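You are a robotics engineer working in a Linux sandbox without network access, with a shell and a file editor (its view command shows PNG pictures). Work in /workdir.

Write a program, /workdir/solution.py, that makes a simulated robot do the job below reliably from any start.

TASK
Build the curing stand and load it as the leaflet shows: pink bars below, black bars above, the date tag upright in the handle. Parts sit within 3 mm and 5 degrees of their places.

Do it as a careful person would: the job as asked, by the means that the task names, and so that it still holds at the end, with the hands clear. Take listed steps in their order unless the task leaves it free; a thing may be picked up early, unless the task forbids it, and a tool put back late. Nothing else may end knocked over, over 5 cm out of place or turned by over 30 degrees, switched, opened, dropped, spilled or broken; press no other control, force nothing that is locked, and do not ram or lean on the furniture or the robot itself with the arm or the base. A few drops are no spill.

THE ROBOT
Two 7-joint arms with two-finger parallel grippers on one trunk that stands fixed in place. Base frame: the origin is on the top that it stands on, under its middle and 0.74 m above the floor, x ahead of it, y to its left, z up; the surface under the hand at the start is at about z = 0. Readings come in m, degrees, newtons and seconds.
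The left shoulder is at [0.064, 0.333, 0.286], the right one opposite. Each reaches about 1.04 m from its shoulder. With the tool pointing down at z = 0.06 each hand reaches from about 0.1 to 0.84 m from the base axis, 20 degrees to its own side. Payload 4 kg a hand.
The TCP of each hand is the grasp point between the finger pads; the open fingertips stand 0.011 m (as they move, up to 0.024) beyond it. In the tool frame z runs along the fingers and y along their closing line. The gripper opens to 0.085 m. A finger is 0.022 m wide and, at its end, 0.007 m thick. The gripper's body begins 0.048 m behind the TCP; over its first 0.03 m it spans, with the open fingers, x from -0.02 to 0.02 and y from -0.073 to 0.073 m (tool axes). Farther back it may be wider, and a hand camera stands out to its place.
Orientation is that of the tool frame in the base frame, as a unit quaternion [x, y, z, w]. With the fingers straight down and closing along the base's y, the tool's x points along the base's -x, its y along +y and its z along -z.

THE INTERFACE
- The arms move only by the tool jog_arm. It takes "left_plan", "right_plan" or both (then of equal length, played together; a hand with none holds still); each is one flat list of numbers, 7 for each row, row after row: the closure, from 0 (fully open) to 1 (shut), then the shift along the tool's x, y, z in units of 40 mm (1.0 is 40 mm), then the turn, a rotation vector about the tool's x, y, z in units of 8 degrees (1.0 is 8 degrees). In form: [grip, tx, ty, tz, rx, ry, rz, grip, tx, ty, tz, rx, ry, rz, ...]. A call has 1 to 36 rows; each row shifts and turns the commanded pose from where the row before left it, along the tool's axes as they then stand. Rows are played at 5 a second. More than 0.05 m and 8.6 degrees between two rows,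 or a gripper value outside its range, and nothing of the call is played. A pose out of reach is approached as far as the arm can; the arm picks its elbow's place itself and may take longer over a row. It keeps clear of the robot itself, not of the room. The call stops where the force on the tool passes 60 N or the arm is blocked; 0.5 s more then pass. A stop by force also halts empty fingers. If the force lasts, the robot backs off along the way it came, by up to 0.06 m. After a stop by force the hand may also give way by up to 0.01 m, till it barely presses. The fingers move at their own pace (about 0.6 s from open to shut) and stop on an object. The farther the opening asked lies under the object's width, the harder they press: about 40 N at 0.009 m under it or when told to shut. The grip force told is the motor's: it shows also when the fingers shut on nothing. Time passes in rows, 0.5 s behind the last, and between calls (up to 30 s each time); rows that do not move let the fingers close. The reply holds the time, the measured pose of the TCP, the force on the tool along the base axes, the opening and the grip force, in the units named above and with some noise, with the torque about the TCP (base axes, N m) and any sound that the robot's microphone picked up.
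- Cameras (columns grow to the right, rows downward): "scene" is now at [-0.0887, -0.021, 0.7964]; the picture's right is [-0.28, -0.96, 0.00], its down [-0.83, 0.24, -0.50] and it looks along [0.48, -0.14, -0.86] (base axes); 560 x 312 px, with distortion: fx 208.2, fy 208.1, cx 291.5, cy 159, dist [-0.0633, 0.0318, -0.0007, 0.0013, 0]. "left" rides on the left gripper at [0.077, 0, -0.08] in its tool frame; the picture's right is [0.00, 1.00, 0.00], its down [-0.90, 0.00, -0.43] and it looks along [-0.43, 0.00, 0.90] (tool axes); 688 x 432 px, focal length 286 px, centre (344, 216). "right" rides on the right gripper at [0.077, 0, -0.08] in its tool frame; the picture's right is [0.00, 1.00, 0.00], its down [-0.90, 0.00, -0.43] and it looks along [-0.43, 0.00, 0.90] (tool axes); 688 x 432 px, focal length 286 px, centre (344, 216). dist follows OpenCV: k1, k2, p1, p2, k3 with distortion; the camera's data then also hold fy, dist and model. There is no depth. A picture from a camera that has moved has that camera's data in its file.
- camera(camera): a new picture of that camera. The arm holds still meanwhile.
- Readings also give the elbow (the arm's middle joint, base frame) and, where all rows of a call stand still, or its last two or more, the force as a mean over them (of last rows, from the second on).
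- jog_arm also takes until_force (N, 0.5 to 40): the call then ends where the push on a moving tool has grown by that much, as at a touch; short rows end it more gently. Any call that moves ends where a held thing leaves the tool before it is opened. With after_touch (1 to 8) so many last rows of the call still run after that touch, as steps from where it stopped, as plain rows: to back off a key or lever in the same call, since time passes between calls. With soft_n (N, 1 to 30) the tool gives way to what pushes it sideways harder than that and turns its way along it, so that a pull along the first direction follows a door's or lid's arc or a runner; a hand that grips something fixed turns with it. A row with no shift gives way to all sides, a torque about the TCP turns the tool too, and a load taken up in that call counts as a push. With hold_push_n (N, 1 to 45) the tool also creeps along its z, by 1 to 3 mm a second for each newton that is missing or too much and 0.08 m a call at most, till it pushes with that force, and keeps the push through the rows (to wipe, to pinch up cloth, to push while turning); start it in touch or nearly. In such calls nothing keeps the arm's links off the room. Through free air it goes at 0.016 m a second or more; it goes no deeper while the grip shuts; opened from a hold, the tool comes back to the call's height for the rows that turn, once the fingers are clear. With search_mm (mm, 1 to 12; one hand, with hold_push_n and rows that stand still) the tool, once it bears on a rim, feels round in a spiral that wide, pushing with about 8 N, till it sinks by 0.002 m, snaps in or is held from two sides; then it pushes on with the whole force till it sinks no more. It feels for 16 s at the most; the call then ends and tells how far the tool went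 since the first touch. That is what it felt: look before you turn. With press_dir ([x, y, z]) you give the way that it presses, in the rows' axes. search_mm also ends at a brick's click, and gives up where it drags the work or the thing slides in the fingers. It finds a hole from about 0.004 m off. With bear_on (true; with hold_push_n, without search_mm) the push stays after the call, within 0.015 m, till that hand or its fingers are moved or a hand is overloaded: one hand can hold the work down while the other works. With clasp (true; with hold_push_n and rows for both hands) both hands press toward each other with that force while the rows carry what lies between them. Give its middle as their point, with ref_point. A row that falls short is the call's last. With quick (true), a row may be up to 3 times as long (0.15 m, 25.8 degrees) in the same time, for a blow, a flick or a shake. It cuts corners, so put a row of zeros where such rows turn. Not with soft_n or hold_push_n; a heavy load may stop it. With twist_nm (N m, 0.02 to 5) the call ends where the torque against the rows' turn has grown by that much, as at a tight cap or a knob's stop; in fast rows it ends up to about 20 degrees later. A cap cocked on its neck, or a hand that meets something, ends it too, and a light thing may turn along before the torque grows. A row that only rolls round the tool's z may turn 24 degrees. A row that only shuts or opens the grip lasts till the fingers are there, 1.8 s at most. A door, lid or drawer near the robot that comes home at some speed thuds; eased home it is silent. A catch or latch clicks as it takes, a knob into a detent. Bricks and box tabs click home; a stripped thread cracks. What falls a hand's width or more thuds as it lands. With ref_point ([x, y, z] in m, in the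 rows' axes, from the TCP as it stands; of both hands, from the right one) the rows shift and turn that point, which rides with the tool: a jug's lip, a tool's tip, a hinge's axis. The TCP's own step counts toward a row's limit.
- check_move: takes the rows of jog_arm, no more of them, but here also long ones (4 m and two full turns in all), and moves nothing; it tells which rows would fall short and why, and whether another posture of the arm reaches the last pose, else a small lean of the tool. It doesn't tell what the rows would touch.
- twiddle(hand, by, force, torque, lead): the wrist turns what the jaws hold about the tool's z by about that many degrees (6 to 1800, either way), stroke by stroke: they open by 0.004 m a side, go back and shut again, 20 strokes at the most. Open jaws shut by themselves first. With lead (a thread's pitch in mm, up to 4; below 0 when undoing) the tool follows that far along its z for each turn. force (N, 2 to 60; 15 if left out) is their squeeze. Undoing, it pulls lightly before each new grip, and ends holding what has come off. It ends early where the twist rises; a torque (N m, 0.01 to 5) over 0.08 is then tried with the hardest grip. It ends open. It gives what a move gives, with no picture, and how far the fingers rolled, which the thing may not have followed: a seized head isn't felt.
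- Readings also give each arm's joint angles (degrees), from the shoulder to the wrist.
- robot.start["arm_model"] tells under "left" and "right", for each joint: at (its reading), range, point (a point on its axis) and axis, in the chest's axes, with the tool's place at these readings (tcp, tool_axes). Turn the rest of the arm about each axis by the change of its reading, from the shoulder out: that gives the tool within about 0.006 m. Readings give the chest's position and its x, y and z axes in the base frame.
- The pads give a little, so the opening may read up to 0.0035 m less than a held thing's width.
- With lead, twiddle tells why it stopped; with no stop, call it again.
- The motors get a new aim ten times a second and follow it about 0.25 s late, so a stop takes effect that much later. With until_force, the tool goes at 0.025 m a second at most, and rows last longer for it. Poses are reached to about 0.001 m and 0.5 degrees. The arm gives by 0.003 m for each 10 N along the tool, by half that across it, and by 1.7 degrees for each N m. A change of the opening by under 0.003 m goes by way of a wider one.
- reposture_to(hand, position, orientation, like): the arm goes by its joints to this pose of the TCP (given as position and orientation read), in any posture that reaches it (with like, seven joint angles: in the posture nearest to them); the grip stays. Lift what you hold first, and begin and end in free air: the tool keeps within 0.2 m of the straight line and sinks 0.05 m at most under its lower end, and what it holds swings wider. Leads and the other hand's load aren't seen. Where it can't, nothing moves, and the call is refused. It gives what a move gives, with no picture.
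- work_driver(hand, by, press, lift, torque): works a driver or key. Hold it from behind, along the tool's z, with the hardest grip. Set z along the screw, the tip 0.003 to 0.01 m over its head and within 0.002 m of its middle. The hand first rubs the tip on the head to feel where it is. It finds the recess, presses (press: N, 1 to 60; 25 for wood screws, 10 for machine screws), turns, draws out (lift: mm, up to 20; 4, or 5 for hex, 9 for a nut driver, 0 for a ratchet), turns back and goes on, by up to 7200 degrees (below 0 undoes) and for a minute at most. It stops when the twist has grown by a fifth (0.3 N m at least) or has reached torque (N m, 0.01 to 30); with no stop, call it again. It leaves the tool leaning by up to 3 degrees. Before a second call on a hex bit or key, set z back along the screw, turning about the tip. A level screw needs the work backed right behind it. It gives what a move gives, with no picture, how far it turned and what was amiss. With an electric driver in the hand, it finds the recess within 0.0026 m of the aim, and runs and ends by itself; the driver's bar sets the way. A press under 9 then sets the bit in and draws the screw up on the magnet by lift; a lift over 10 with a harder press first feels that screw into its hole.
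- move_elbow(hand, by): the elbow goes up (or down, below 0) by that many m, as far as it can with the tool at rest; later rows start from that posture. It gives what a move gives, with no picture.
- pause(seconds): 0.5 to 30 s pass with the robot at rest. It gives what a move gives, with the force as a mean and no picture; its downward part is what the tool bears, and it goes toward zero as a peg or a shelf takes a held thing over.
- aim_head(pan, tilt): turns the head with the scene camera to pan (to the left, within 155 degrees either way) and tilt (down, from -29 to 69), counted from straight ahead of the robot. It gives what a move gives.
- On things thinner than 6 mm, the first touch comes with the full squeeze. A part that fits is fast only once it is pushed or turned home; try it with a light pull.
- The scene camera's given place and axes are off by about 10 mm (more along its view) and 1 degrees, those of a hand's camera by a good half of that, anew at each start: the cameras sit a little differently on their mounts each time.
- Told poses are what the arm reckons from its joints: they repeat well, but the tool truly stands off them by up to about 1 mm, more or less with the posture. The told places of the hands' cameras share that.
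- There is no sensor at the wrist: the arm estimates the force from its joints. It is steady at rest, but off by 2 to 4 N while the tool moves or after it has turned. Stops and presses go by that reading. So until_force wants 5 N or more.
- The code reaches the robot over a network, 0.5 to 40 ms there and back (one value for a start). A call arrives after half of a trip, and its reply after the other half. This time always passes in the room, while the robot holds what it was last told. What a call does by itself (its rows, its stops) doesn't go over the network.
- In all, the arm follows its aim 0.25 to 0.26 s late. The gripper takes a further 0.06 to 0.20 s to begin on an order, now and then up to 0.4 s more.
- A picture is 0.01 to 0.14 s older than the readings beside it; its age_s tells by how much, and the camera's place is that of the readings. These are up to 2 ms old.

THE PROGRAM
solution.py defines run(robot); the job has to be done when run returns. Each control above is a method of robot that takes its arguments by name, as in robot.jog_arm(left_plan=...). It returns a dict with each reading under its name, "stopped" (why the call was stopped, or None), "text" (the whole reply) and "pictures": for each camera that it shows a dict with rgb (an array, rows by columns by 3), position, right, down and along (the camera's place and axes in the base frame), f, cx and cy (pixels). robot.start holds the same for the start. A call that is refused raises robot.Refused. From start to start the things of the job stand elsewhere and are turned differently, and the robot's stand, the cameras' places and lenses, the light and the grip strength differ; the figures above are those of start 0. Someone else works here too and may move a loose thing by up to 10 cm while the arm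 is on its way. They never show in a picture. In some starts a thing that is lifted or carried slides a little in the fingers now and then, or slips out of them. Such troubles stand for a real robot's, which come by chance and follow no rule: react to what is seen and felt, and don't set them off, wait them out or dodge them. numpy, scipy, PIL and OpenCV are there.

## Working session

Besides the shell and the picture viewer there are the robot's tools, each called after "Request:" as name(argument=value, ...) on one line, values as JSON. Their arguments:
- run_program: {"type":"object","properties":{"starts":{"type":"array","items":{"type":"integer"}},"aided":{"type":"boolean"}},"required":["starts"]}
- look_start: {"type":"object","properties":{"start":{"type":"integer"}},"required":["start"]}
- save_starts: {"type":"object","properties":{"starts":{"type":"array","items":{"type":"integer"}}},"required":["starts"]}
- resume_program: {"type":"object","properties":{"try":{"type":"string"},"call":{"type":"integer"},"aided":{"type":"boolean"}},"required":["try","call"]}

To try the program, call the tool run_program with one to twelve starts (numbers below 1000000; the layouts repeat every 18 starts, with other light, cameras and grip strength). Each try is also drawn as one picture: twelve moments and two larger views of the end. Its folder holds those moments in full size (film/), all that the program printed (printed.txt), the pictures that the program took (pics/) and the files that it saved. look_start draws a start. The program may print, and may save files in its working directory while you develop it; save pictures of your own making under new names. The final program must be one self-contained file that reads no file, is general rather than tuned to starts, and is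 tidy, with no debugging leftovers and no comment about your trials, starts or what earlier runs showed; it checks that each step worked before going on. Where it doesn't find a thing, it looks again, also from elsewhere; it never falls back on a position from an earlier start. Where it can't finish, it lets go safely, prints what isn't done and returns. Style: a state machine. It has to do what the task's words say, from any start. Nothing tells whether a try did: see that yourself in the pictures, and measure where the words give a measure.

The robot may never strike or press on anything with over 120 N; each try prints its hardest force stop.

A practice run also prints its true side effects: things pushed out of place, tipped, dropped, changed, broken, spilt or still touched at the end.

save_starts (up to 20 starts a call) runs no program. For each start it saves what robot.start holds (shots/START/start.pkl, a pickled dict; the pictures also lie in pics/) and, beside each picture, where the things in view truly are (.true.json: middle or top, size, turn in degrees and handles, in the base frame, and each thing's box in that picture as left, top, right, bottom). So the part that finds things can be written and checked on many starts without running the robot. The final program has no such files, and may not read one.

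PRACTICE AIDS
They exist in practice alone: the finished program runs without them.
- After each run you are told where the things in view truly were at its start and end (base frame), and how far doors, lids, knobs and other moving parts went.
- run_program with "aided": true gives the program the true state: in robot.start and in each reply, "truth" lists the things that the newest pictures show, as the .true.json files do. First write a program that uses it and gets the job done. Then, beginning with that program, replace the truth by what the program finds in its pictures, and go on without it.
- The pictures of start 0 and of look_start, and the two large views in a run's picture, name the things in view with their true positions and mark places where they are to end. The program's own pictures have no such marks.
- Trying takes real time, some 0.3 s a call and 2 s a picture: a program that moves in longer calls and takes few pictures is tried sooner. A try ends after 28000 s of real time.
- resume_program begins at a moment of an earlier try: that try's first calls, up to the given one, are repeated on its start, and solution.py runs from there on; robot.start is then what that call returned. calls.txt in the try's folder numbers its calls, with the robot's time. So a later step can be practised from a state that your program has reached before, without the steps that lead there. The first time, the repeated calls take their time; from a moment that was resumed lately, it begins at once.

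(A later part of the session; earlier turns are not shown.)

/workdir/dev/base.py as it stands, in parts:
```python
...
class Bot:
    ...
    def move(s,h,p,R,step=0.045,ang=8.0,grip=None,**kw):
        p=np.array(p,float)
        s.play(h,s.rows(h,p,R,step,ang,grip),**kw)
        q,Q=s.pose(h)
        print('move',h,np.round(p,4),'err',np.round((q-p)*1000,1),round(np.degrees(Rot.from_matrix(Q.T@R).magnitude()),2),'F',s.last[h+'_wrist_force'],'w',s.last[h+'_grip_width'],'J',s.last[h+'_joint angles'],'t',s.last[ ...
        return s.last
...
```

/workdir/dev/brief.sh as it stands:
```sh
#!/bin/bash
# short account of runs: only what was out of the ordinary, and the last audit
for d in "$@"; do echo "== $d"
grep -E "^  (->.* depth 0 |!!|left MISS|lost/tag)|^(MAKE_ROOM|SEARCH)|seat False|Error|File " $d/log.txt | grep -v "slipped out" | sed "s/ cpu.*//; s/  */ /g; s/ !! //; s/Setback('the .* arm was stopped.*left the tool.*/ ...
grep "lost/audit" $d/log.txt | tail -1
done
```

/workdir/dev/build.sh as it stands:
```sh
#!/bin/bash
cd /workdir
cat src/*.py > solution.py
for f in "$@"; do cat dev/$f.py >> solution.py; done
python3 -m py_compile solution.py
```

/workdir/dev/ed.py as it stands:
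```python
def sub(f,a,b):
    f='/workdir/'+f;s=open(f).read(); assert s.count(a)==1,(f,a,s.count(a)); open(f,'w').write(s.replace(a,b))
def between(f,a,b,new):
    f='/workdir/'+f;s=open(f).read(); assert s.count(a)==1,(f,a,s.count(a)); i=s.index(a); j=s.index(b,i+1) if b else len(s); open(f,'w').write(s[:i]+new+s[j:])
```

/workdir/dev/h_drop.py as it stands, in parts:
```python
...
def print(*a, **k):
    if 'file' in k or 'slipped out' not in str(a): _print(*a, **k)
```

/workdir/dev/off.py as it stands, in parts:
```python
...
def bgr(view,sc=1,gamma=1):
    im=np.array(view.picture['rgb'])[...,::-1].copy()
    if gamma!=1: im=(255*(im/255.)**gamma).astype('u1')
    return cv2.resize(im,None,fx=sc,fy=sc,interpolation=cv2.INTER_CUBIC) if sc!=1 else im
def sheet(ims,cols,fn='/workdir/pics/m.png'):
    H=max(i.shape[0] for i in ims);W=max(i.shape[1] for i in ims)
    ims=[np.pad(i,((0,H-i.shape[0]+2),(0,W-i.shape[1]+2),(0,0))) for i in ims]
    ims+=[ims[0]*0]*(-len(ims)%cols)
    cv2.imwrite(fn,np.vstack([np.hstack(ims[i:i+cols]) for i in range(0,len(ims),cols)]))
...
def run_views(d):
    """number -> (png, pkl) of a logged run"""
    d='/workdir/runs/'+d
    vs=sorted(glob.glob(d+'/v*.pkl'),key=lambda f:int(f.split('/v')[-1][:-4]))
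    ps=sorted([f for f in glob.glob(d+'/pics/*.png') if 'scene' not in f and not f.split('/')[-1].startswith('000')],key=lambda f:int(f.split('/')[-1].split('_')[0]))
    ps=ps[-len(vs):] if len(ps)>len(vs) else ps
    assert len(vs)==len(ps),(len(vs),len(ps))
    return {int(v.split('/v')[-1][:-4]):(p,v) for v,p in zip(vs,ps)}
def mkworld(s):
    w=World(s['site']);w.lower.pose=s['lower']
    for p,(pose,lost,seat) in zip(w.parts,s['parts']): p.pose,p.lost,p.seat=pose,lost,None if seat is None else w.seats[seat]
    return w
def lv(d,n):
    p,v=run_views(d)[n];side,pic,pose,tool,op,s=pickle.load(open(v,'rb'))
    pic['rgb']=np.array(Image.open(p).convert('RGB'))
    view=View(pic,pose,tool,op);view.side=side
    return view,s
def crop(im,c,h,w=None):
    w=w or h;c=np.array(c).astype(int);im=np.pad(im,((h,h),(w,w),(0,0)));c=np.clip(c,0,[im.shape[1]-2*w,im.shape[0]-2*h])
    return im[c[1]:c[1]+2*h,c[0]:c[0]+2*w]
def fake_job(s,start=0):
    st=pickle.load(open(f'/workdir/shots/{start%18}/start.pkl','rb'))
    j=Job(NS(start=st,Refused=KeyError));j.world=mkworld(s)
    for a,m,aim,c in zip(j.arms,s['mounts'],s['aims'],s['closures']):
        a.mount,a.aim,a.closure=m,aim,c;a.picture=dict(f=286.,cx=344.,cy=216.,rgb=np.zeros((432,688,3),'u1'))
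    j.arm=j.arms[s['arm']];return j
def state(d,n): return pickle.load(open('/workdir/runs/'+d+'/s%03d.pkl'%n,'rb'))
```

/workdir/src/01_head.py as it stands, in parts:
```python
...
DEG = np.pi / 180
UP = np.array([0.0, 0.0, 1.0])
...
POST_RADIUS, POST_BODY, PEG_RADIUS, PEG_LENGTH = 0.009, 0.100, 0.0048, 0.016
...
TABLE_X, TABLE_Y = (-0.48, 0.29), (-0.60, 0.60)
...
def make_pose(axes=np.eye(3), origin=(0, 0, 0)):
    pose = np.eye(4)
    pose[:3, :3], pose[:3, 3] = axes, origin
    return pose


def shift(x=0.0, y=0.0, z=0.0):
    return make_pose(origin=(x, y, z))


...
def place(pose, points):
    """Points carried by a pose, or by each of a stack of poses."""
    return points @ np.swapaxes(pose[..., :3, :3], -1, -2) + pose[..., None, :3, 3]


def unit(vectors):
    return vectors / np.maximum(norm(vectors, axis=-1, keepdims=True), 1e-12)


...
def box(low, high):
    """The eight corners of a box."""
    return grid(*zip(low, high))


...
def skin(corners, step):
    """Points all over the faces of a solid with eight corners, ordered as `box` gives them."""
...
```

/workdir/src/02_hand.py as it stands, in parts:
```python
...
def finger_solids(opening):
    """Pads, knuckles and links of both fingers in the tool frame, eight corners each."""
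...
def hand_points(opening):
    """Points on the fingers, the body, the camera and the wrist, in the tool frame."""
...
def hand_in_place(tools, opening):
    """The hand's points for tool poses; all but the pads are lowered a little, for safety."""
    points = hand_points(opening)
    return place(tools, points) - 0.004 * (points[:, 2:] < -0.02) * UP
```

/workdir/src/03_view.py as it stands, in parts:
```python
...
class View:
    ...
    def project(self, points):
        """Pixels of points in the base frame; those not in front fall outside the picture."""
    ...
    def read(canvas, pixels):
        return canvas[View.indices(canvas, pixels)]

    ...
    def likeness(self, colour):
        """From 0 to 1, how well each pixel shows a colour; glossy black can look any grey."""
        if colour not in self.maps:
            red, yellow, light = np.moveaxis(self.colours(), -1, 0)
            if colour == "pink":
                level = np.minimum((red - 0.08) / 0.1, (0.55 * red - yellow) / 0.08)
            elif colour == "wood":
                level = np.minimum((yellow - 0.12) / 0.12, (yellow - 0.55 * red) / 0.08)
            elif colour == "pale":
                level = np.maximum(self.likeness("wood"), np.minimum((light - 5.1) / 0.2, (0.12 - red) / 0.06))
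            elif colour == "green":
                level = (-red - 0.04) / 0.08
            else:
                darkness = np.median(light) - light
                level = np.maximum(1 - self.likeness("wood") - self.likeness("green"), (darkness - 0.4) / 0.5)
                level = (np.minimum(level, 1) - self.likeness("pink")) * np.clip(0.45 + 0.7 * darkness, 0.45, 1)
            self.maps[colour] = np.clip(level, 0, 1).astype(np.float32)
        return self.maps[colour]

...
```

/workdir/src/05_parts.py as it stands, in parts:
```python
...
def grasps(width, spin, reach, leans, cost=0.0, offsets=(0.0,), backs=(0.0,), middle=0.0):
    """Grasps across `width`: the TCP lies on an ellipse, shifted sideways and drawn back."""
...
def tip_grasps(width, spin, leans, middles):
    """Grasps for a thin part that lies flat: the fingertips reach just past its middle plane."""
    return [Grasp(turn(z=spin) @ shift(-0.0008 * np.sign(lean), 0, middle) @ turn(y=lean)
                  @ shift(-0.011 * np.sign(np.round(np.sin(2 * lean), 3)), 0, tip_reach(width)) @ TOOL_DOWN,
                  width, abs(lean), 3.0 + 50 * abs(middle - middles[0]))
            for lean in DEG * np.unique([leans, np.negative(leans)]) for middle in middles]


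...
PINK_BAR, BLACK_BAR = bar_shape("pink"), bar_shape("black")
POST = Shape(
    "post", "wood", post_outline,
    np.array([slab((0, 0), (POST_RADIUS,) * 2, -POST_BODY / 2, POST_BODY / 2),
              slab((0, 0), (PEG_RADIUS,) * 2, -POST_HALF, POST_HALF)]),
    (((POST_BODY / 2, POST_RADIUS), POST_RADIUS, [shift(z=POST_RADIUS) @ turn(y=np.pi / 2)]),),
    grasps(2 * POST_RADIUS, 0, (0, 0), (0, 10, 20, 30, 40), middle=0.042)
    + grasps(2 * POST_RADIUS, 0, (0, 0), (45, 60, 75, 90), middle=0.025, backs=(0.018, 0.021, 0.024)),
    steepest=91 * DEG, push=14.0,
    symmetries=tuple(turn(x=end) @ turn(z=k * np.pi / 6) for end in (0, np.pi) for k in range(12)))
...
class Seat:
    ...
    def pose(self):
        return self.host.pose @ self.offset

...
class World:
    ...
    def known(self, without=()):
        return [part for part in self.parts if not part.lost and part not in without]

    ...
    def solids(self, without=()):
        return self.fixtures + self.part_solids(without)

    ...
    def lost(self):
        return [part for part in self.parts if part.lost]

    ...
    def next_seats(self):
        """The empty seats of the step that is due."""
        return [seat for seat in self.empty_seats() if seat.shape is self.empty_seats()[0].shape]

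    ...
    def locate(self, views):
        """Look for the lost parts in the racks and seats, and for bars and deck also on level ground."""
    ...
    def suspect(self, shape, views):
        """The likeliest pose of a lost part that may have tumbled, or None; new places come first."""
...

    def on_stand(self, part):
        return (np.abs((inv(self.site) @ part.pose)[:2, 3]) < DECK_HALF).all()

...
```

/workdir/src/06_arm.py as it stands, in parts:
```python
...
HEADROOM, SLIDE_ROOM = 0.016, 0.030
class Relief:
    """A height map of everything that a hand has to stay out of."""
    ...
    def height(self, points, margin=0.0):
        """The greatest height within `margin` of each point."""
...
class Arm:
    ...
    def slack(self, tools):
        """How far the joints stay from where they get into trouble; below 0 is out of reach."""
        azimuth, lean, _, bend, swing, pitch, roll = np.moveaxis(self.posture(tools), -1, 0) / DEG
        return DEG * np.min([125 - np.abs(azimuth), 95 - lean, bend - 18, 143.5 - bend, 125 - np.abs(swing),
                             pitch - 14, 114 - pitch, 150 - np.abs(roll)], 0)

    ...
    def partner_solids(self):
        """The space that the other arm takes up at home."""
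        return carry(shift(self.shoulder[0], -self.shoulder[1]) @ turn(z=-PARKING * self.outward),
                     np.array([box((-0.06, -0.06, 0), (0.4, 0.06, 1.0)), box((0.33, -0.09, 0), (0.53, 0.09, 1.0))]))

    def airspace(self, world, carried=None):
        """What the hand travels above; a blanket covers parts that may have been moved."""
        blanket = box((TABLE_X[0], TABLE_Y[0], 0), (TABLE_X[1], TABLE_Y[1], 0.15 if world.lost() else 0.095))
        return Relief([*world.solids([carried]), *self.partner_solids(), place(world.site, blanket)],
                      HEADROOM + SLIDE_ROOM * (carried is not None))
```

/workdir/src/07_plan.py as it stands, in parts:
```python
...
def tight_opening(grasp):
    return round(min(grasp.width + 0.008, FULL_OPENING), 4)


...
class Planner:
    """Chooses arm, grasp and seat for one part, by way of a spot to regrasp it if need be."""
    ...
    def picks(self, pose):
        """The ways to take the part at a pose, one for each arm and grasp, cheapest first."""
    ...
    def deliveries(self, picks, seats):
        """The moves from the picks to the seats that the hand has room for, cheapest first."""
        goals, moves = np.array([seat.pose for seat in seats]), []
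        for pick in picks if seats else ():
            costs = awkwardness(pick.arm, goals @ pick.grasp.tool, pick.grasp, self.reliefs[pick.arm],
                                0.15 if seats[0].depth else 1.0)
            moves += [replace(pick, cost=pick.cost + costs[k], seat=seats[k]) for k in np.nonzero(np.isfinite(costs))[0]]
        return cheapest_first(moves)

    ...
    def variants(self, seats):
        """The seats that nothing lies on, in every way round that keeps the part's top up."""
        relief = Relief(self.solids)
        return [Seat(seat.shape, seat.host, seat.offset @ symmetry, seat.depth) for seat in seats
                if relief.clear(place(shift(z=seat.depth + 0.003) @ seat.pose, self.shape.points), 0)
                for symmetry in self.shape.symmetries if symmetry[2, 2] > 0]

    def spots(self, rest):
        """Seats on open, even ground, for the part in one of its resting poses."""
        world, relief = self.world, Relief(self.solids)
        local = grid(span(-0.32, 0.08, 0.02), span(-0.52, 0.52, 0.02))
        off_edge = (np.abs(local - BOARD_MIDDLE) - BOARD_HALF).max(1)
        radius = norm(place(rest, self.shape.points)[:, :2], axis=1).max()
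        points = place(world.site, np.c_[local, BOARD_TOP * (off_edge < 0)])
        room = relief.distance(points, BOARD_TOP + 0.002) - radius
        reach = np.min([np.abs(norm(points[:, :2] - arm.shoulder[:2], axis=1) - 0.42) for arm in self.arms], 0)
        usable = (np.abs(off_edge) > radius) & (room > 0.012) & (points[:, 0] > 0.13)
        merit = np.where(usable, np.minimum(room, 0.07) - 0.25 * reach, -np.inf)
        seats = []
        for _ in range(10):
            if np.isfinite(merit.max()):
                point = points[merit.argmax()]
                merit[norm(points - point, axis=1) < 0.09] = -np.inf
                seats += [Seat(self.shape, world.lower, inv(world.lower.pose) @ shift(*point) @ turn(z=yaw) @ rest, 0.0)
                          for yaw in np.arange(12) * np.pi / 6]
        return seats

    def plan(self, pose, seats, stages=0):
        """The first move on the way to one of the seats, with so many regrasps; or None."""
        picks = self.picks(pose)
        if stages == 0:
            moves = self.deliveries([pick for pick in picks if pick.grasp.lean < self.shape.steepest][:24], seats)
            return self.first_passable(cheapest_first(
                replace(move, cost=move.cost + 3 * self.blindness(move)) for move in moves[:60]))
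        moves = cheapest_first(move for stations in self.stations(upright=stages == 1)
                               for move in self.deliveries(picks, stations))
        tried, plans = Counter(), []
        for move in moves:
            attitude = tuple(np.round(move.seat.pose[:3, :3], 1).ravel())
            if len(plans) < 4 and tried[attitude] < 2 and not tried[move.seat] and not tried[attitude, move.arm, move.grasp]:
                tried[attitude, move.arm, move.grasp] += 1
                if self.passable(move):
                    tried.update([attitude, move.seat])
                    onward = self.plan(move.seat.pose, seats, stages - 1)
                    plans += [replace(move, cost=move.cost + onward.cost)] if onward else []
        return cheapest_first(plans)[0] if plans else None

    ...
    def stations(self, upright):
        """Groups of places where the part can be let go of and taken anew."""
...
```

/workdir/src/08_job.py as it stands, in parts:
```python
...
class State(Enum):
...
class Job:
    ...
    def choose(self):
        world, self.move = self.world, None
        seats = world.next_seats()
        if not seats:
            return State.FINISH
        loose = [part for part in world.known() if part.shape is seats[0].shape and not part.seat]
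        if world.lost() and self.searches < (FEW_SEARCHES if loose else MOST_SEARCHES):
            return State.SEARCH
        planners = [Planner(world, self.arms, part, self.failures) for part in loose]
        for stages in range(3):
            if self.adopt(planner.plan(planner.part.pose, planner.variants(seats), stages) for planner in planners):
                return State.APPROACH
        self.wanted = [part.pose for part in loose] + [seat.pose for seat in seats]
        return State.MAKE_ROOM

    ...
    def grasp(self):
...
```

```bash
cd /workdir; dev/brief.sh runs/024_start{4,8,12,15}
```

```text
== runs/024_start4

DROP pink bar at [447 -49 216] #50 | S#52 | found pink bar 0.85 [488 -173 23] up [0 1 0.01]
DROP pink bar at [448 165 216] #95 | S#97 | suspect post #104 [324 298 82] | found post 0.73 [325 298 82] up [0.12 -0.19 0.97] | suspect pink bar #110 [305 250 45] | found pink bar 0.81 [304 250 45] up [-0.7 0.72 0 ]
DROP pink bar at [434 115 217] #126 | S#128 | suspect pink bar #135 None | S#135 | suspect pink bar #143 None | S#143 | suspect pink bar #152 None
 -> pink bar 3 right cost 3.4 lean 60 width 75 depth 0 from [488.19 -173.31 23.28] to [463.22 -449.56 41.5 ] | S#176 | suspect pink bar #183 None | S#183 | suspect pink bar #191 None | S#191 | found pink bar 0.58 [414 137 47] up [-0 1 0]
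 -> pink bar 9 left cost 2.7 lean 60 width 75 depth 0 from [413.55 137.26 47.38] to [502.33 550.47 41.5 ]
MAKE_ROOM (#269)
 -> post 5 right cost 4.5 lean 75 width 18 depth 0 from [324.5 298.28 81.56] to [483.22 -449.55 9 ]
held post True #285 [5.5 0.3 -4.1 0.1 5.6 0.2]
Setback('the post has slid too far in the fingers')
Setback('had to put the post down') | S#292 | suspect post #298 [477 -453 10] | found post 0.76 [477 -453 10] up [0.98 -0.21 -0.01]
MAKE_ROOM (#304)
 -> post 2 right cost 4.0 lean 45 width 18 depth 0 from [322.05 350.25 77.22] to [283.22 -449.72 9 ] | S#308 | suspect pink bar #320 [306 252 38] | found pink bar 0.86 [306 252 39] up [-0.44 0.9 0 ]
 -> pink bar 12 right cost 9.1 lean 60 width 75 depth 0 from [305.99 251.55 38.57] to [462.42 450.44 50.5 ]
DROP post at [387 -111 252] #415 | S#417 | found post 0.79 [323 -144 77] up [0 -0 1]
 -> post 5 right cost 5.2 lean 90 width 18 depth 0 from [476.58 -452.93 9.87] to [483.22 -449.55 9 ]
DROP upper deck at [300 42 220] #532 | S#534 | found upper deck 0.85 [237 48 22] up [0 -0 1]
DROP black bar at [444 166 271] #583 | S#585 | found black bar 0.72 [439 307 24] up [-0.01 1 -0.02]
DROP black bar at [439 -203 214] #604 | S#606 | found black bar 0.78 [421 -258 51] up [0 -0 1]
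DROP black bar at [287 -37 216] #649 | S#651 | found black bar 0.73 [162 -100 17] up [-0.1 0.99 -0.01]
DROP black bar at [428 277 260] #667 | S#669 | suspect black bar #676 [311 252 38] | found black bar 0.77 [312 251 39] up [0.12 0.95 -0.29]
 -> black bar 7 left cost 2.8 lean 45 width 75 depth 0 from [438.58 306.96 23.77] to [502.33 550.47 41.5 ]
 -> black bar 4 left cost 4.5 lean 75 width 75 depth 0 from [162.25 -100.1 17.19] to [462.42 450.44 50.5 ]
 -> black bar 13 right cost 6.7 lean 120 width 75 depth 0 from [311.59 251.46 38.74] to [463.22 -449.56 14 ]
 -> black bar 13 right cost 3.6 lean 60 width 75 depth 0 from [463.24 -449.72 13.7 ] to [463.02 -229.56 50.5 ]
DROP date tag at [254 -102 187] #857 | S#859 | found date tag 0.66 [249 -173 36] up [-0 -0 1]
DROP date tag at [309 45 247] #876 | S#878 | suspect date tag #884 [307 29 12] | found date tag 0.81 [306 30 12] up [-0.01 1 0.02]
MAKE_ROOM (#891)
  lost/audit bl0.8/0.5 bl1.3/0.4 bl1.2/0.4 bl0.7/1.1
== runs/024_start8
 | S#40 | found date tag 0.63 [249 -278 36] up [-0 -0 1]
DROP pink bar at [457 29 236] #105 | S#107 | found pink bar 0.75 [472 196 23] up [-0 1 0.02]
DROP pink bar at [286 -213 256] #125 | S#127 | found pink bar 0.68 [280 -322 47] up [1 -0.01 0.01]
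 -> pink bar 3 left cost 3.1 lean 60 width 75 depth 0 from [472.24 196.4 23.33] to [442.04 490.01 41.5 ]
SLIP | S#175 | suspect pink bar #182 None | S#182 | suspect pink bar #190 None | S#190 | suspect pink bar #199 None | S#199 | suspect pink bar #207 None | S#207 | suspect pink bar #215 None | S#215 | suspect pink bar #224 None | S#224 | suspect pink bar #231 None | S#231 | suspect pink bar #240 None | S#240 | suspect pink bar #249 None | S#249 | suspect pink bar #256 None | S#256 | suspect pink bar #264 None | S#264 | suspect pink bar #273 None
MAKE_ROOM (#273)
DROP post at [321 185 305] #284 | S#286 | found post 0.70 [321 185 77] up [-0.01 -0 1 ] | suspect pink bar #292 None | S#292 | suspect pink bar #301 None | S#301 | suspect pink bar #310 None | S#310 | suspect pink bar #317 None | S#317 | suspect pink bar #325 None | S#325 | suspect pink bar #335 None | S#335 | suspect pink bar #343 None | S#343 | suspect pink bar #352 None | S#352 | suspect pink bar #362 None | S#362 | suspect pink bar #369 None | S#369 | suspect pink bar #377 None | S#377 | suspect pink bar #386 None
MAKE_ROOM (#386)
 seat False lost False | S#418 | suspect pink bar #425 None | S#425 | suspect pink bar #433 None | S#433 | suspect pink bar #443 None | S#443 | suspect pink bar #450 None | S#450 | suspect pink bar #458 None | S#458 | suspect pink bar #467 None | S#467 | suspect pink bar #475 None | S#475 | suspect pink bar #485 None | S#485 | suspect pink bar #494 None | S#494 | suspect pink bar #501 None | S#501 | suspect pink bar #509 None | S#509 | suspect pink bar #519 None
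MAKE_ROOM (#519)
  lost/audit pi0.6/0.3 pi1.3/1.3 pi0.6/0.4
== runs/024_start12

DROP pink bar at [458 -92 217] #50 | S#52 | found pink bar 0.81 [456 -247 22] up [-0.01 1 0.01]
DROP pink bar at [442 101 216] #117 | S#119 | found pink bar 0.76 [440 214 23] up [0.01 1 0.01]
 -> pink bar 6 right cost 3.6 lean 60 width 75 depth 0 from [455.67 -247.24 22.41] to [522.1 -530.3 41.5]
 -> pink bar 9 left cost 5.1 lean 120 width 75 depth 0 from [439.73 214.24 23.28] to [501.94 489.7 14 ]
 -> pink bar 9 left cost 2.8 lean 60 width 75 depth 0 from [501.46 489.03 14.2 ] to [481.94 489.7 41.5 ]
DROP post at [486 105 250] #256 | S#258 | suspect post #266 [469 113 100] | found post 0.65 [469 113 100] up [0 0 1]
DROP post at [376 167 250] #305 | S#307 | suspect post #313 [417 200 19] | found post 0.69 [417 200 20] up [0.99 -0.13 -0 ]
DROP post at [388 -215 248] #332 | S#334 | found post 0.82 [322 -245 77] up [-0 -0 1]
DROP post at [390 -196 249] #373 | S#375 | suspect post #381 [505 -327 18] | found post 0.75 [504 -327 19] up [-0.53 0.85 -0 ]
held post True #419 [0.1 0.1 -5.5 0 7.5 -0.1]
held post True #422 [-1.1 0 5.9 -0 -7.4 0.1]
DROP upper deck at [442 -32 240] #451 | S#453 | suspect upper deck #459 None | S#459 | suspect upper deck #468 None | S#468 | suspect upper deck #477 None | S#477 | suspect upper deck #483 None | S#483 | suspect upper deck #492 None | S#492 | suspect upper deck #502 None | S#502 | suspect upper deck #509 None | S#509 | suspect upper deck #517 None | S#517 | suspect upper deck #526 None | S#526 | suspect upper deck #532 None | S#532 | suspect upper deck #540 None | S#540 | suspect upper deck #549 None
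MAKE_ROOM (#549)
  lost/audit po0.5/0.2 pi0.4/0.3 po0.3/0.1 pi0.8/0.9 po1.0/0.1 pi0.6/1.1 po2.2/1.3 pi1.0/0.5
== runs/024_start15

DROP pink bar at [443 115 219] #74 | S#76 | found pink bar 0.76 [461 168 75] up [-0 -0.01 1 ]
DROP pink bar at [561 545 216] #116 | S#118 | found pink bar 0.83 [559 584 42] up [0 -0 1]
held pink bar True #135 [-0.9 0 2.4 -0 -4.5 0 ]
DROP pink bar at [164 -35 222] #158 | S#160 | suspect pink bar #166 None | S#166 | suspect pink bar #175 None | S#175 | suspect pink bar #185 [128 2 24] | found pink bar 0.83 [127 2 24] up [-0.28 0.96 0 ]
 -> pink bar 6 right cost 8.0 lean 75 width 75 depth 0 from [127.37 1.6 24.31] to [502.24 -449.39 14 ]
held pink bar True #204 [-0 0.1 3 -0.1 3.5 0 ]
 -> pink bar 6 right cost 3.1 lean 60 width 75 depth 0 from [502.04 -449.56 14.32] to [482.24 -449.43 41.5 ]
SLIP | S#226 | found pink bar 0.78 [502 -450 14] up [0 1 -0]
 -> pink bar 6 right cost 3.3 lean 60 width 75 depth 0 from [502.19 -450.2 13.73] to [482.24 -449.43 41.5 ]
DROP post at [365 -146 251] #316 | S#318 | suspect post #325 [356 -161 76] | found post 0.77 [356 -161 76] up [0 -0 1]
DROP post at [467 230 249] #389 | S#391 | suspect post #397 [487 242 19] | found post 0.70 [487 242 19] up [-0.04 1 0 ]
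MAKE_ROOM (#403)
  lost/audit pi1.3/0.8 pi0.8/0.3 pi0.5/0.4 pi1.0/0.5
```

```bash
cd /workdir/dev; cat > show.py <<'E'
from off import *
def show(cases,per=3,h=150,w=200,sc=1.5):
    ims=[]
    for d,pt,n0 in cases:
        ns=[n for n in run_views(d) if n>n0][:10];k=0
        for n in ns:
            v,s=lv(d,n);q=v.project(np.array(pt))
            if 40<q[0]<648 and 40<q[1]<392 and k<per and v.read(v.free,q):
                im=crop(bgr(v,sc),sc*q,h,w).copy();cv2.putText(im,d[-2:]+' #%d'%n,(5,20),0,0.6,(0,255,255),2);ims.append(im);k+=1
        ims+=[np.zeros((2*h,2*w,3),'u1')]*(per-k)
    sheet(ims,3)
E
python - <<'E'
from show import *
show((('024_start12',(0.276,-0.051,0.035),453),('024_start15',(0.487,0.242,0.019),391),('024_start4',(0.414,0.137,0.047),128),('024_start4',(0.306,0.252,0.045),97)))
E
grep -B3 "left the tool" ../runs/024_start8/log.txt | head -4 | cut -c1-150; grep "^  ->" ../runs/024_start8/log.txt | sed -n '5,7p' | cut -c1-150
```

```text
      fit pink bar s=0.85 n=60 d [ 0.53  0.05 -0.   -0.05  0.28 -0.01] sig [0.23 0.18 0.26 0.37 0.91 0.31] at [471.5  197.11  23.09]
   #172 343s jog_arm l rows=6  p=[474.2 209.9  63.6] F=[ 2. -1. -2.] w=74.9 g=20 J=[-13  43 -14 107 -29  42 126]
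CARRY (#172)
   #173 351s jog_arm l rows=35  p=[437.3 498.7 197.1] F=[ 2. -1.  2.] w=64.5 g=0 J=[-40  44  30 102 -60  97 -22] STOP stopped in row 35 (left hand): t
  -> pink bar 12 right cost 1.8 lean 30 width 28 depth 6 from [ 279.7  -321.83   46.9 ] to [442.41 -74.92  68.66] cpu 1.1
  -> pink bar 3 left cost 3.1 lean 60 width 75 depth 0 from [472.24 196.4   23.33] to [442.04 490.01  41.5 ] cpu 2.5
  -> post 5 left cost 0.3 lean 10 width 18 depth 16 from [321.97 185.01  77.46] to [321.62 184.55  77.24] cpu 0.3
```

View /workdir/pics/m.png

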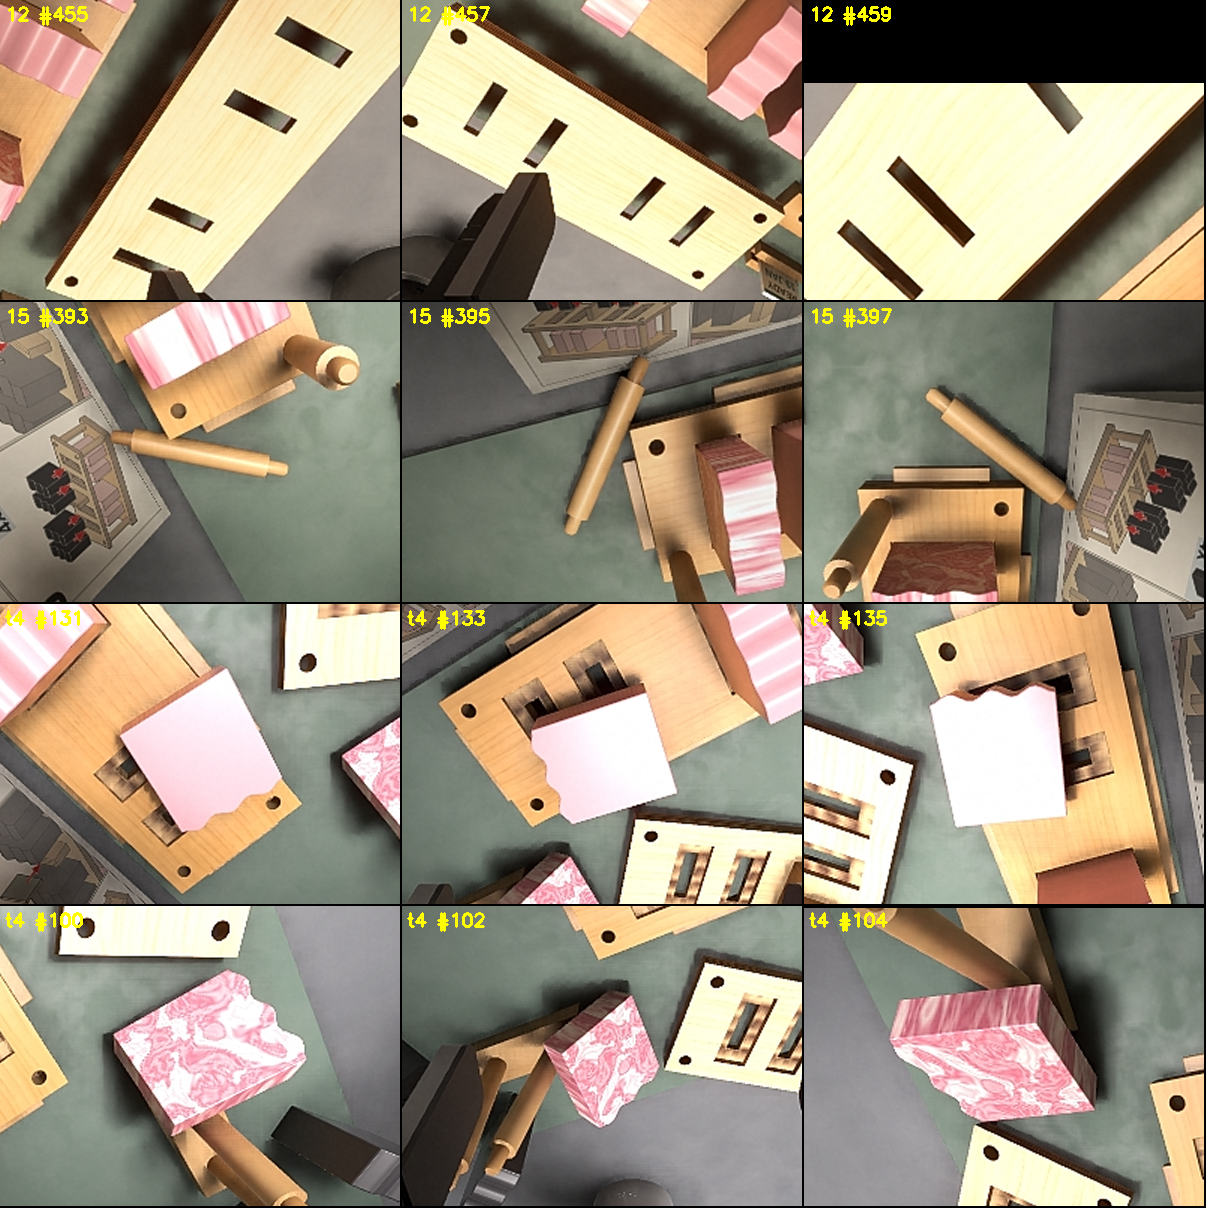

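```bash
cd /workdir/dev; cat > dbg.py <<'E'
from off import *
def why(j,part):
    w=j.world;pl=Planner(w,j.arms,part,Counter())
    pk=pl.picks(part.pose);print(part.shape.name,np.round(1000*part.pose[:3,3]),'picks',[(m.arm.side[0],round(m.grasp.lean/DEG),round(m.grasp.width*1000),round(float(m.cost),1)) for m in pk][:14])
    seats=pl.variants(w.next_seats())
    for nm,ss in (('seats',seats),('upright',pl.stations(True)[0]),('lying',pl.stations(False)[0])):
        dl=pl.deliveries(pk,ss);print('  ',nm,len(ss),'deliveries',len(dl),'passable',sum(map(pl.passable,dl[:20])))
    return pl
if __name__=='__main__':
  for d,n,k in (('024_start4',891,1),('024_start15',403,None)):
    j=fake_job(state(d,n),int(d.split('start')[1]));w=j.world
    part=w.parts[k] if k else [p for p in w.parts if p.shape is POST and not p.seat][0]
    pl=why(j,part);pose=part.pose
    if part.shape is POST:
        level = unit(np.cross(UP, pose[:3, 2]));pose = make_pose(np.c_[np.cross(level, pose[:3, 2]), level, pose[:3, 2]], pose[:3, 3])
    arm=j.arms[0];rel=pl.reliefs[arm]
    for g in part.shape.grasps:
        for S in part.shape.symmetries:
            T=pose@S@g.tool
            if T[2,2]<-0.6 and abs(T[2,1])<0.1:
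                P=hand_in_place(T[None],tight_opening(g))[0];c=P[:,2]-rel.height(P,0.002);i=c.argmin()
                F=place(T,skin(finger_solids(g.width)[0],0.02))
                print('    lean %d slack %.0f clear %.1f at tool'%(g.lean/DEG,arm.slack(T)/DEG,1000*c[i]),np.round(1000*hand_points(tight_opening(g))[i]),'h %.0f'%(1000*rel.height(P[i],0.002)),'tips %.1f'%(1000*(F[:,2]-rel.height(F)).min()))
E
python dbg.py | awk 'NR<=14 || /picks|deliv/ || NR%3==0' | head -50
```

```text
date tag [306.  30.  12.] picks [('l', 90, 50, 3.8), ('l', 90, 50, 3.9)]
   seats 2 deliveries 0 passable 0
   upright 2 deliveries 0 passable 0
   lying 120 deliveries 139 passable 20
    lean 59 slack 30 clear -185.2 at tool [ 98. -20. -78.] h 223 tips -11.1
    lean 59 slack 30 clear -181.7 at tool [ 98. -20. -78.] h 223 tips -7.6
    lean 45 slack 40 clear -219.6 at tool [ 98. -20. -78.] h 223 tips -11.8
    lean 45 slack 40 clear -216.6 at tool [ 98. -10. -78.] h 223 tips -8.9
    lean 45 slack -9 clear -182.1 at tool [-58.   0. -91.] h 223 tips -12.4
    lean 45 slack -8 clear -179.2 at tool [-58.   0. -91.] h 223 tips -9.5
    lean 59 slack 1 clear -147.1 at tool [-20. -70. -78.] h 224 tips -11.6
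    lean 59 slack 1 clear -143.6 at tool [-20. -70. -78.] h 224 tips -8.1
    lean 135 slack -11 clear -11.8 at tool [-11. -36.  20.] h 9 tips -12.3
    lean 135 slack 37 clear -11.8 at tool [11. 36. 20.] h 9 tips -12.8
    lean 135 slack -11 clear -13.0 at tool [-11. -36.  20.] h 9 tips -13.5
    lean 119 slack -1 clear -8.5 at tool [-11. -36.  20.] h 9 tips -9.2
    lean 90 slack 11 clear -38.4 at tool [ 78.  10. -78.] h 146 tips 2.2
    lean 75 slack 17 clear -146.6 at tool [ 98. -10. -78.] h 223 tips -3.2
    lean 45 slack 40 clear -220.5 at tool [ 98.   0. -78.] h 223 tips -12.9
    lean 45 slack -9 clear -183.4 at tool [-58.   0. -91.] h 223 tips -13.7
    lean 75 slack 18 clear -118.6 at tool [-20. -70. -87.] h 224 tips -3.5
    lean 90 slack 11 clear 2.9 at tool [11. 36. 20.] h 9 tips 1.4
    lean 119 slack 29 clear -8.2 at tool [11. 36. 20.] h 9 tips -9.5
    lean 135 slack 38 clear -13.2 at tool [11. 36. 20.] h 9 tips -14.3
    lean 90 slack -52 clear -149.8 at tool [  70.    0. -350.] h 360 tips -12.6
post [487. 242.  19.] picks []
   seats 12 deliveries 0 passable 0
   upright 48 deliveries 0 passable 0
   lying 96 deliveries 0 passable 0
    lean 40 slack 2 clear -855.1 at tool [  63.  -20. -275.] h 1000 tips -29.2
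    lean 40 slack -8 clear -13.6 at tool [-11.  20.  24.] h 9 tips -13.8
    lean 90 slack 22 clear -32.7 at tool [  5.  52. -41.] h 111 tips -16.9
    lean 90 slack -2 clear -15.9 at tool [ 20. -70. -78.] h 133 tips 9.9
    lean 75 slack 44 clear -86.0 at tool [ 98. -20. -78.] h 172 tips -16.8
    lean 75 slack -3 clear -18.1 at tool [ -5. -69. -78.] h 133 tips 7.1
    lean 59 slack 33 clear -157.4 at tool [  88.  -50. -136.] h 265 tips -16.4
    lean 59 slack -5 clear 4.8 at tool [ 11. -13.  24.] h 9 tips 4.5
    lean 45 slack 10 clear -810.9 at tool [  67.  -21. -290.] h 1000 tips -15.9
    lean 45 slack -9 clear -2.3 at tool [ 98. -20. -88.] h 27 tips 2.3
    lean 45 slack -15 clear -808.2 at tool [ -63.   30. -290.] h 1000 tips 0.4
    lean 45 slack -13 clear 2.5 at tool [-11.  13.  24.] h 9 tips 2.3
    lean 59 slack -15 clear -70.5 at tool [-58.  24. -81.] h 146 tips 7.6
    lean 59 slack -24 clear 4.8 at tool [-11.  13.  24.] h 9 tips 4.5
    lean 75 slack -13 clear -31.2 at tool [ 14. -52. -41.] h 111 tips 7.2
    lean 75 slack -3 clear -18.1 at tool [  5.  69. -78.] h 133 tips 7.1
    lean 90 slack -5 clear -32.7 at tool [ -5. -52. -41.] h 111 tips 7.1
    lean 90 slack 17 clear -15.9 at tool [-20.  70. -78.] h 133 tips 9.9
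```

```bash
cd /workdir/dev; python - <<'E'
from ed import *
f='src/05_parts.py'
sub(f,'shift(-0.011 * np.sign(np.round','shift(0.011 * np.sign(np.round')
sub(f,'''    + grasps(2 * POST_RADIUS, 0, (0, 0), (45, 60, 75, 90), middle=0.025, backs=(0.018, 0.021, 0.024)),
''','''    + [grasp for middle in (0.025, 0.040, 0.005, -0.020, -0.040) for grasp in grasps(
        2 * POST_RADIUS, 0, (0, 0), (45, 60, 75, 90), cost=40 * abs(middle - 0.025), middle=middle,
        backs=(0.018, 0.021, 0.024, 0.028))],
''')
f='src/03_view.py'
sub(f,'''how well each pixel shows a colour; glossy black can look any grey."""''','''how well each pixel shows a colour; in a glare pink looks white, and black any grey."""''')
sub(f,'''            if colour == "pink":
                level = np.minimum((red - 0.08) / 0.1, (0.55 * red - yellow) / 0.08)
''','''            if colour == "rosy":
                level = np.minimum((red - 0.08) / 0.1, (0.55 * red - yellow) / 0.08)
            elif colour == "pink":
                level = np.maximum(self.likeness("rosy"), 0.45 * np.clip(np.minimum((light - 5.3) / 0.1, (0.1 - yellow) / 0.05), 0, 1))
''')
sub(f,'''- self.likeness("pink")) *''','''- self.likeness("rosy")) *''')
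f='src/07_plan.py'
sub(f,'''                    onward = self.plan(move.seat.pose, seats, stages - 1)
''','''                    onward = next(filter(None, (self.plan(move.seat.pose, seats, more) for more in range(stages))), None)
''')
sub(f,'''        merit = np.where(usable, np.minimum(room, 0.07) - 0.25 * reach, -np.inf)
''','''        merit = np.where(usable, np.minimum(room, 0.07) - 0.25 * reach - 0.05 * world.brink(points), -np.inf)
''')
sub(f,'''            moves += [replace(pick, cost=pick.cost + costs[k], seat=seats[k]) for k in np.nonzero(np.isfinite(costs))[0]]
''','''            moves += [replace(pick, cost=pick.cost + costs[k] + risks[k], seat=seats[k]) for k in np.nonzero(np.isfinite(costs))[0]]
''')
sub(f,'''        goals, moves = np.array([seat.pose for seat in seats]), []
        for pick in picks if seats else ():
''','''        goals, moves = np.reshape([seat.pose for seat in seats], (-1, 4, 4)), []
        risks = 4 * self.world.brink(goals[:, :3, 3])
        for pick in picks if seats else ():
''')
f='src/05_parts.py'
sub(f,'''    def on_stand(''','''    def brink(self, points):
        """From 0 to 1, how near points are to the table's edge, over which a part could fall."""
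        x, y, _ = place(inv(self.site), points).T
        return np.maximum(1 - np.min([x - TABLE_X[0], y - TABLE_Y[0], TABLE_Y[1] - y], 0) / 0.25, 0)

    def on_stand(''')
f='src/06_arm.py'
sub(f,'''        blanket = box((TABLE_X[0], TABLE_Y[0], 0), (TABLE_X[1], TABLE_Y[1], 0.15 if world.lost() else 0.095))
        return Relief([*world.solids([carried]), *self.partner_solids(), place(world.site, blanket)],
                      HEADROOM + SLIDE_ROOM * (carried is not None))
''','''        slide = 0.0 if carried is None else SLIDE_ROOM
        blanket = box((TABLE_X[0], TABLE_Y[0], 0), (TABLE_X[1], TABLE_Y[1], (0.15 if world.lost() else 0.095) - slide))
        return Relief([*world.solids([carried]), *self.partner_solids(), place(world.site, blanket)], HEADROOM + slide)
''')
f='src/08_job.py'
sub(f,'''        self.wanted = [part.pose for part in loose] + [seat.pose for seat in seats]
''','''        if not loose:
            print(f"a {seats[0].shape.name} is nowhere to be seen")
            return State.FINISH
        self.wanted = [part.pose for part in loose] + [seat.pose for seat in seats]
''')
E
cat > t_x.py <<'E'
from dbg import *
for d,n in (('024_start4',891),('024_start15',403),('024_start4',269),('024_start4',304)):
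    j=fake_job(state(d,n),int(d.split('start')[1]));w=j.world;j.searches=99
    for part in [p for p in w.known() if p.shape is w.next_seats()[0].shape and not p.seat]: why(j,part)
    t0=time.time();r=j.choose();m=j.move;print(' =>',r,m and (m.part.shape.name,m.arm.side,round(m.cost,1),round(m.grasp.lean/DEG),m.grasp.width,m.seat.depth,m.seat.pose[:3,3]),'%.0fs'%(time.time()-t0))
d='024_start4';vs=[lv(d,n)[0] for n in (131,133,135)];w=mkworld(lv(d,135)[1]);w.locate(vs);print([p.shape.name for p in w.lost()])
w=mkworld(lv(d,135)[1]);print(w.suspect(PINK_BAR,vs))
E
python t_x.py; cat t_loc.py | head -30
```

```text
date tag [306.  30.  12.] picks [('l', 135, 50, 3.0), ('l', 120, 50, 3.0), ('l', 105, 50, 3.3), ('l', 135, 50, 3.7), ('l', 120, 50, 3.7), ('l', 105, 50, 3.8), ('l', 90, 50, 3.8), ('l', 90, 50, 3.9), ('l', 120, 50, 4.3), ('l', 120, 50, 5.1), ('l', 105, 50, 5.2)]
   seats 2 deliveries 0 passable 0
   upright 2 deliveries 0 passable 0
   lying 120 deliveries 294 passable 20
 => State.APPROACH ('date tag', 'left', np.float64(7.3), 105, np.float64(0.05), 0.0, array([0.48, 0.39, 0.01])) 4s
post [487. 242.  19.] picks [('l', 75, 18, 5.4), ('l', 75, 18, 5.4), ('l', 90, 18, 5.4), ('l', 75, 18, 6.0), ('l', 75, 18, 6.0), ('l', 90, 18, 6.0), ('l', 75, 18, 6.1), ('l', 75, 18, 6.8), ('l', 90, 18, 7.4), ('l', 90, 18, 8.0), ('l', 90, 18, 8.7), ('l', 75, 18, 9.4)]
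   seats 12 deliveries 5 passable 5
   upright 48 deliveries 15 passable 15
   lying 108 deliveries 322 passable 20
 => State.APPROACH ('post', 'left', np.float64(5.4), 75, 0.018, 0.016, array([0.48, 0.21, 0.08])) 0s
pink bar [304. 250.  45.] picks []
   seats 2 deliveries 0 passable 0
   upright 120 deliveries 0 passable 0
   lying 120 deliveries 0 passable 0
 => State.MAKE_ROOM None 2s
pink bar [304. 250.  45.] picks []
   seats 2 deliveries 0 passable 0
   upright 120 deliveries 0 passable 0
   lying 120 deliveries 0 passable 0
 => State.MAKE_ROOM None 2s
[]
[[-0.98 -0.    0.19  0.41]
 [ 0.19  0.    0.98  0.14]
 [-0.    1.   -0.    0.05]
 [ 0.    0.    0.    1.  ]]
exec(open('/workdir/dev/off.py').read())
NM={'rose soap':PINK_BAR,'charcoal soap':BLACK_BAR,'upper deck':UPPER_DECK,'post':POST,'date tag':TAG}
for s in (sorted(LOGS) if len(sys.argv)<2 else map(int,sys.argv[1:])):
    fr,V=load(s);w=World(fr[0]);t0=time.time()
    V=[v for v in V if v.tag[1:]!='c3']
    w.locate(V);out=[]
    for t in truth(s):
        if t['name'] not in NM: continue
        P=[p for p in w.known() if p.shape is NM[t['name']]]
        if not P: out.append(t['name'][:2]+':MISS');continue
        c=lambda p:p.pose[:3,3] if p.shape is not UPPER_DECK else place(p.pose,np.array([[0,0,0.014]]))[0]
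        p=min(P,key=lambda p:norm(c(p)-t['centre']))
        f=measure(p.shape,[p.pose],CLOSE,V,w.screens(p))
        out.append('%s:%.0f/%.2f%s'%(t['name'][:2],1000*norm(c(p)-t['centre']),f.support,'' if t['tilt']>45 or p.pose[2,2]>0.9 else '!'))
    print(s,'%.1fs'%(time.time()-t0),*out,flush=True)
```

```bash
cd /workdir/dev; timeout 560 python t_loc.py 2>&1 | awk '{m=9;w=0;bad="";for(i=3;i<=NF;i++){if($i~/MISS|!/)bad=bad" "$i;split($i,a,/[:\/]/);if(a[3]+0<m)m=a[3]+0;if(a[2]+0>w)w=a[2]+0};printf "%s %s worst %dmm min %.2f%s; ",$1,$2,w,m,bad}'; cd ..; dev/build.sh log h_drop
```

```text
0 8.7s worst 1mm min 0.65; 2 9.2s worst 1mm min 0.64; 3 8.9s worst 2mm min 0.61; 7 9.6s worst 2mm min 0.60; 8 8.7s worst 1mm min 0.00 da:MISS; 10 9.0s worst 1mm min 0.63; 11 10.0s worst 2mm min 0.63; 12 10.4s worst 1mm min 0.64; 15 9.6s worst 2mm min 0.70; 16 9.2s worst 3mm min 0.60; 
```

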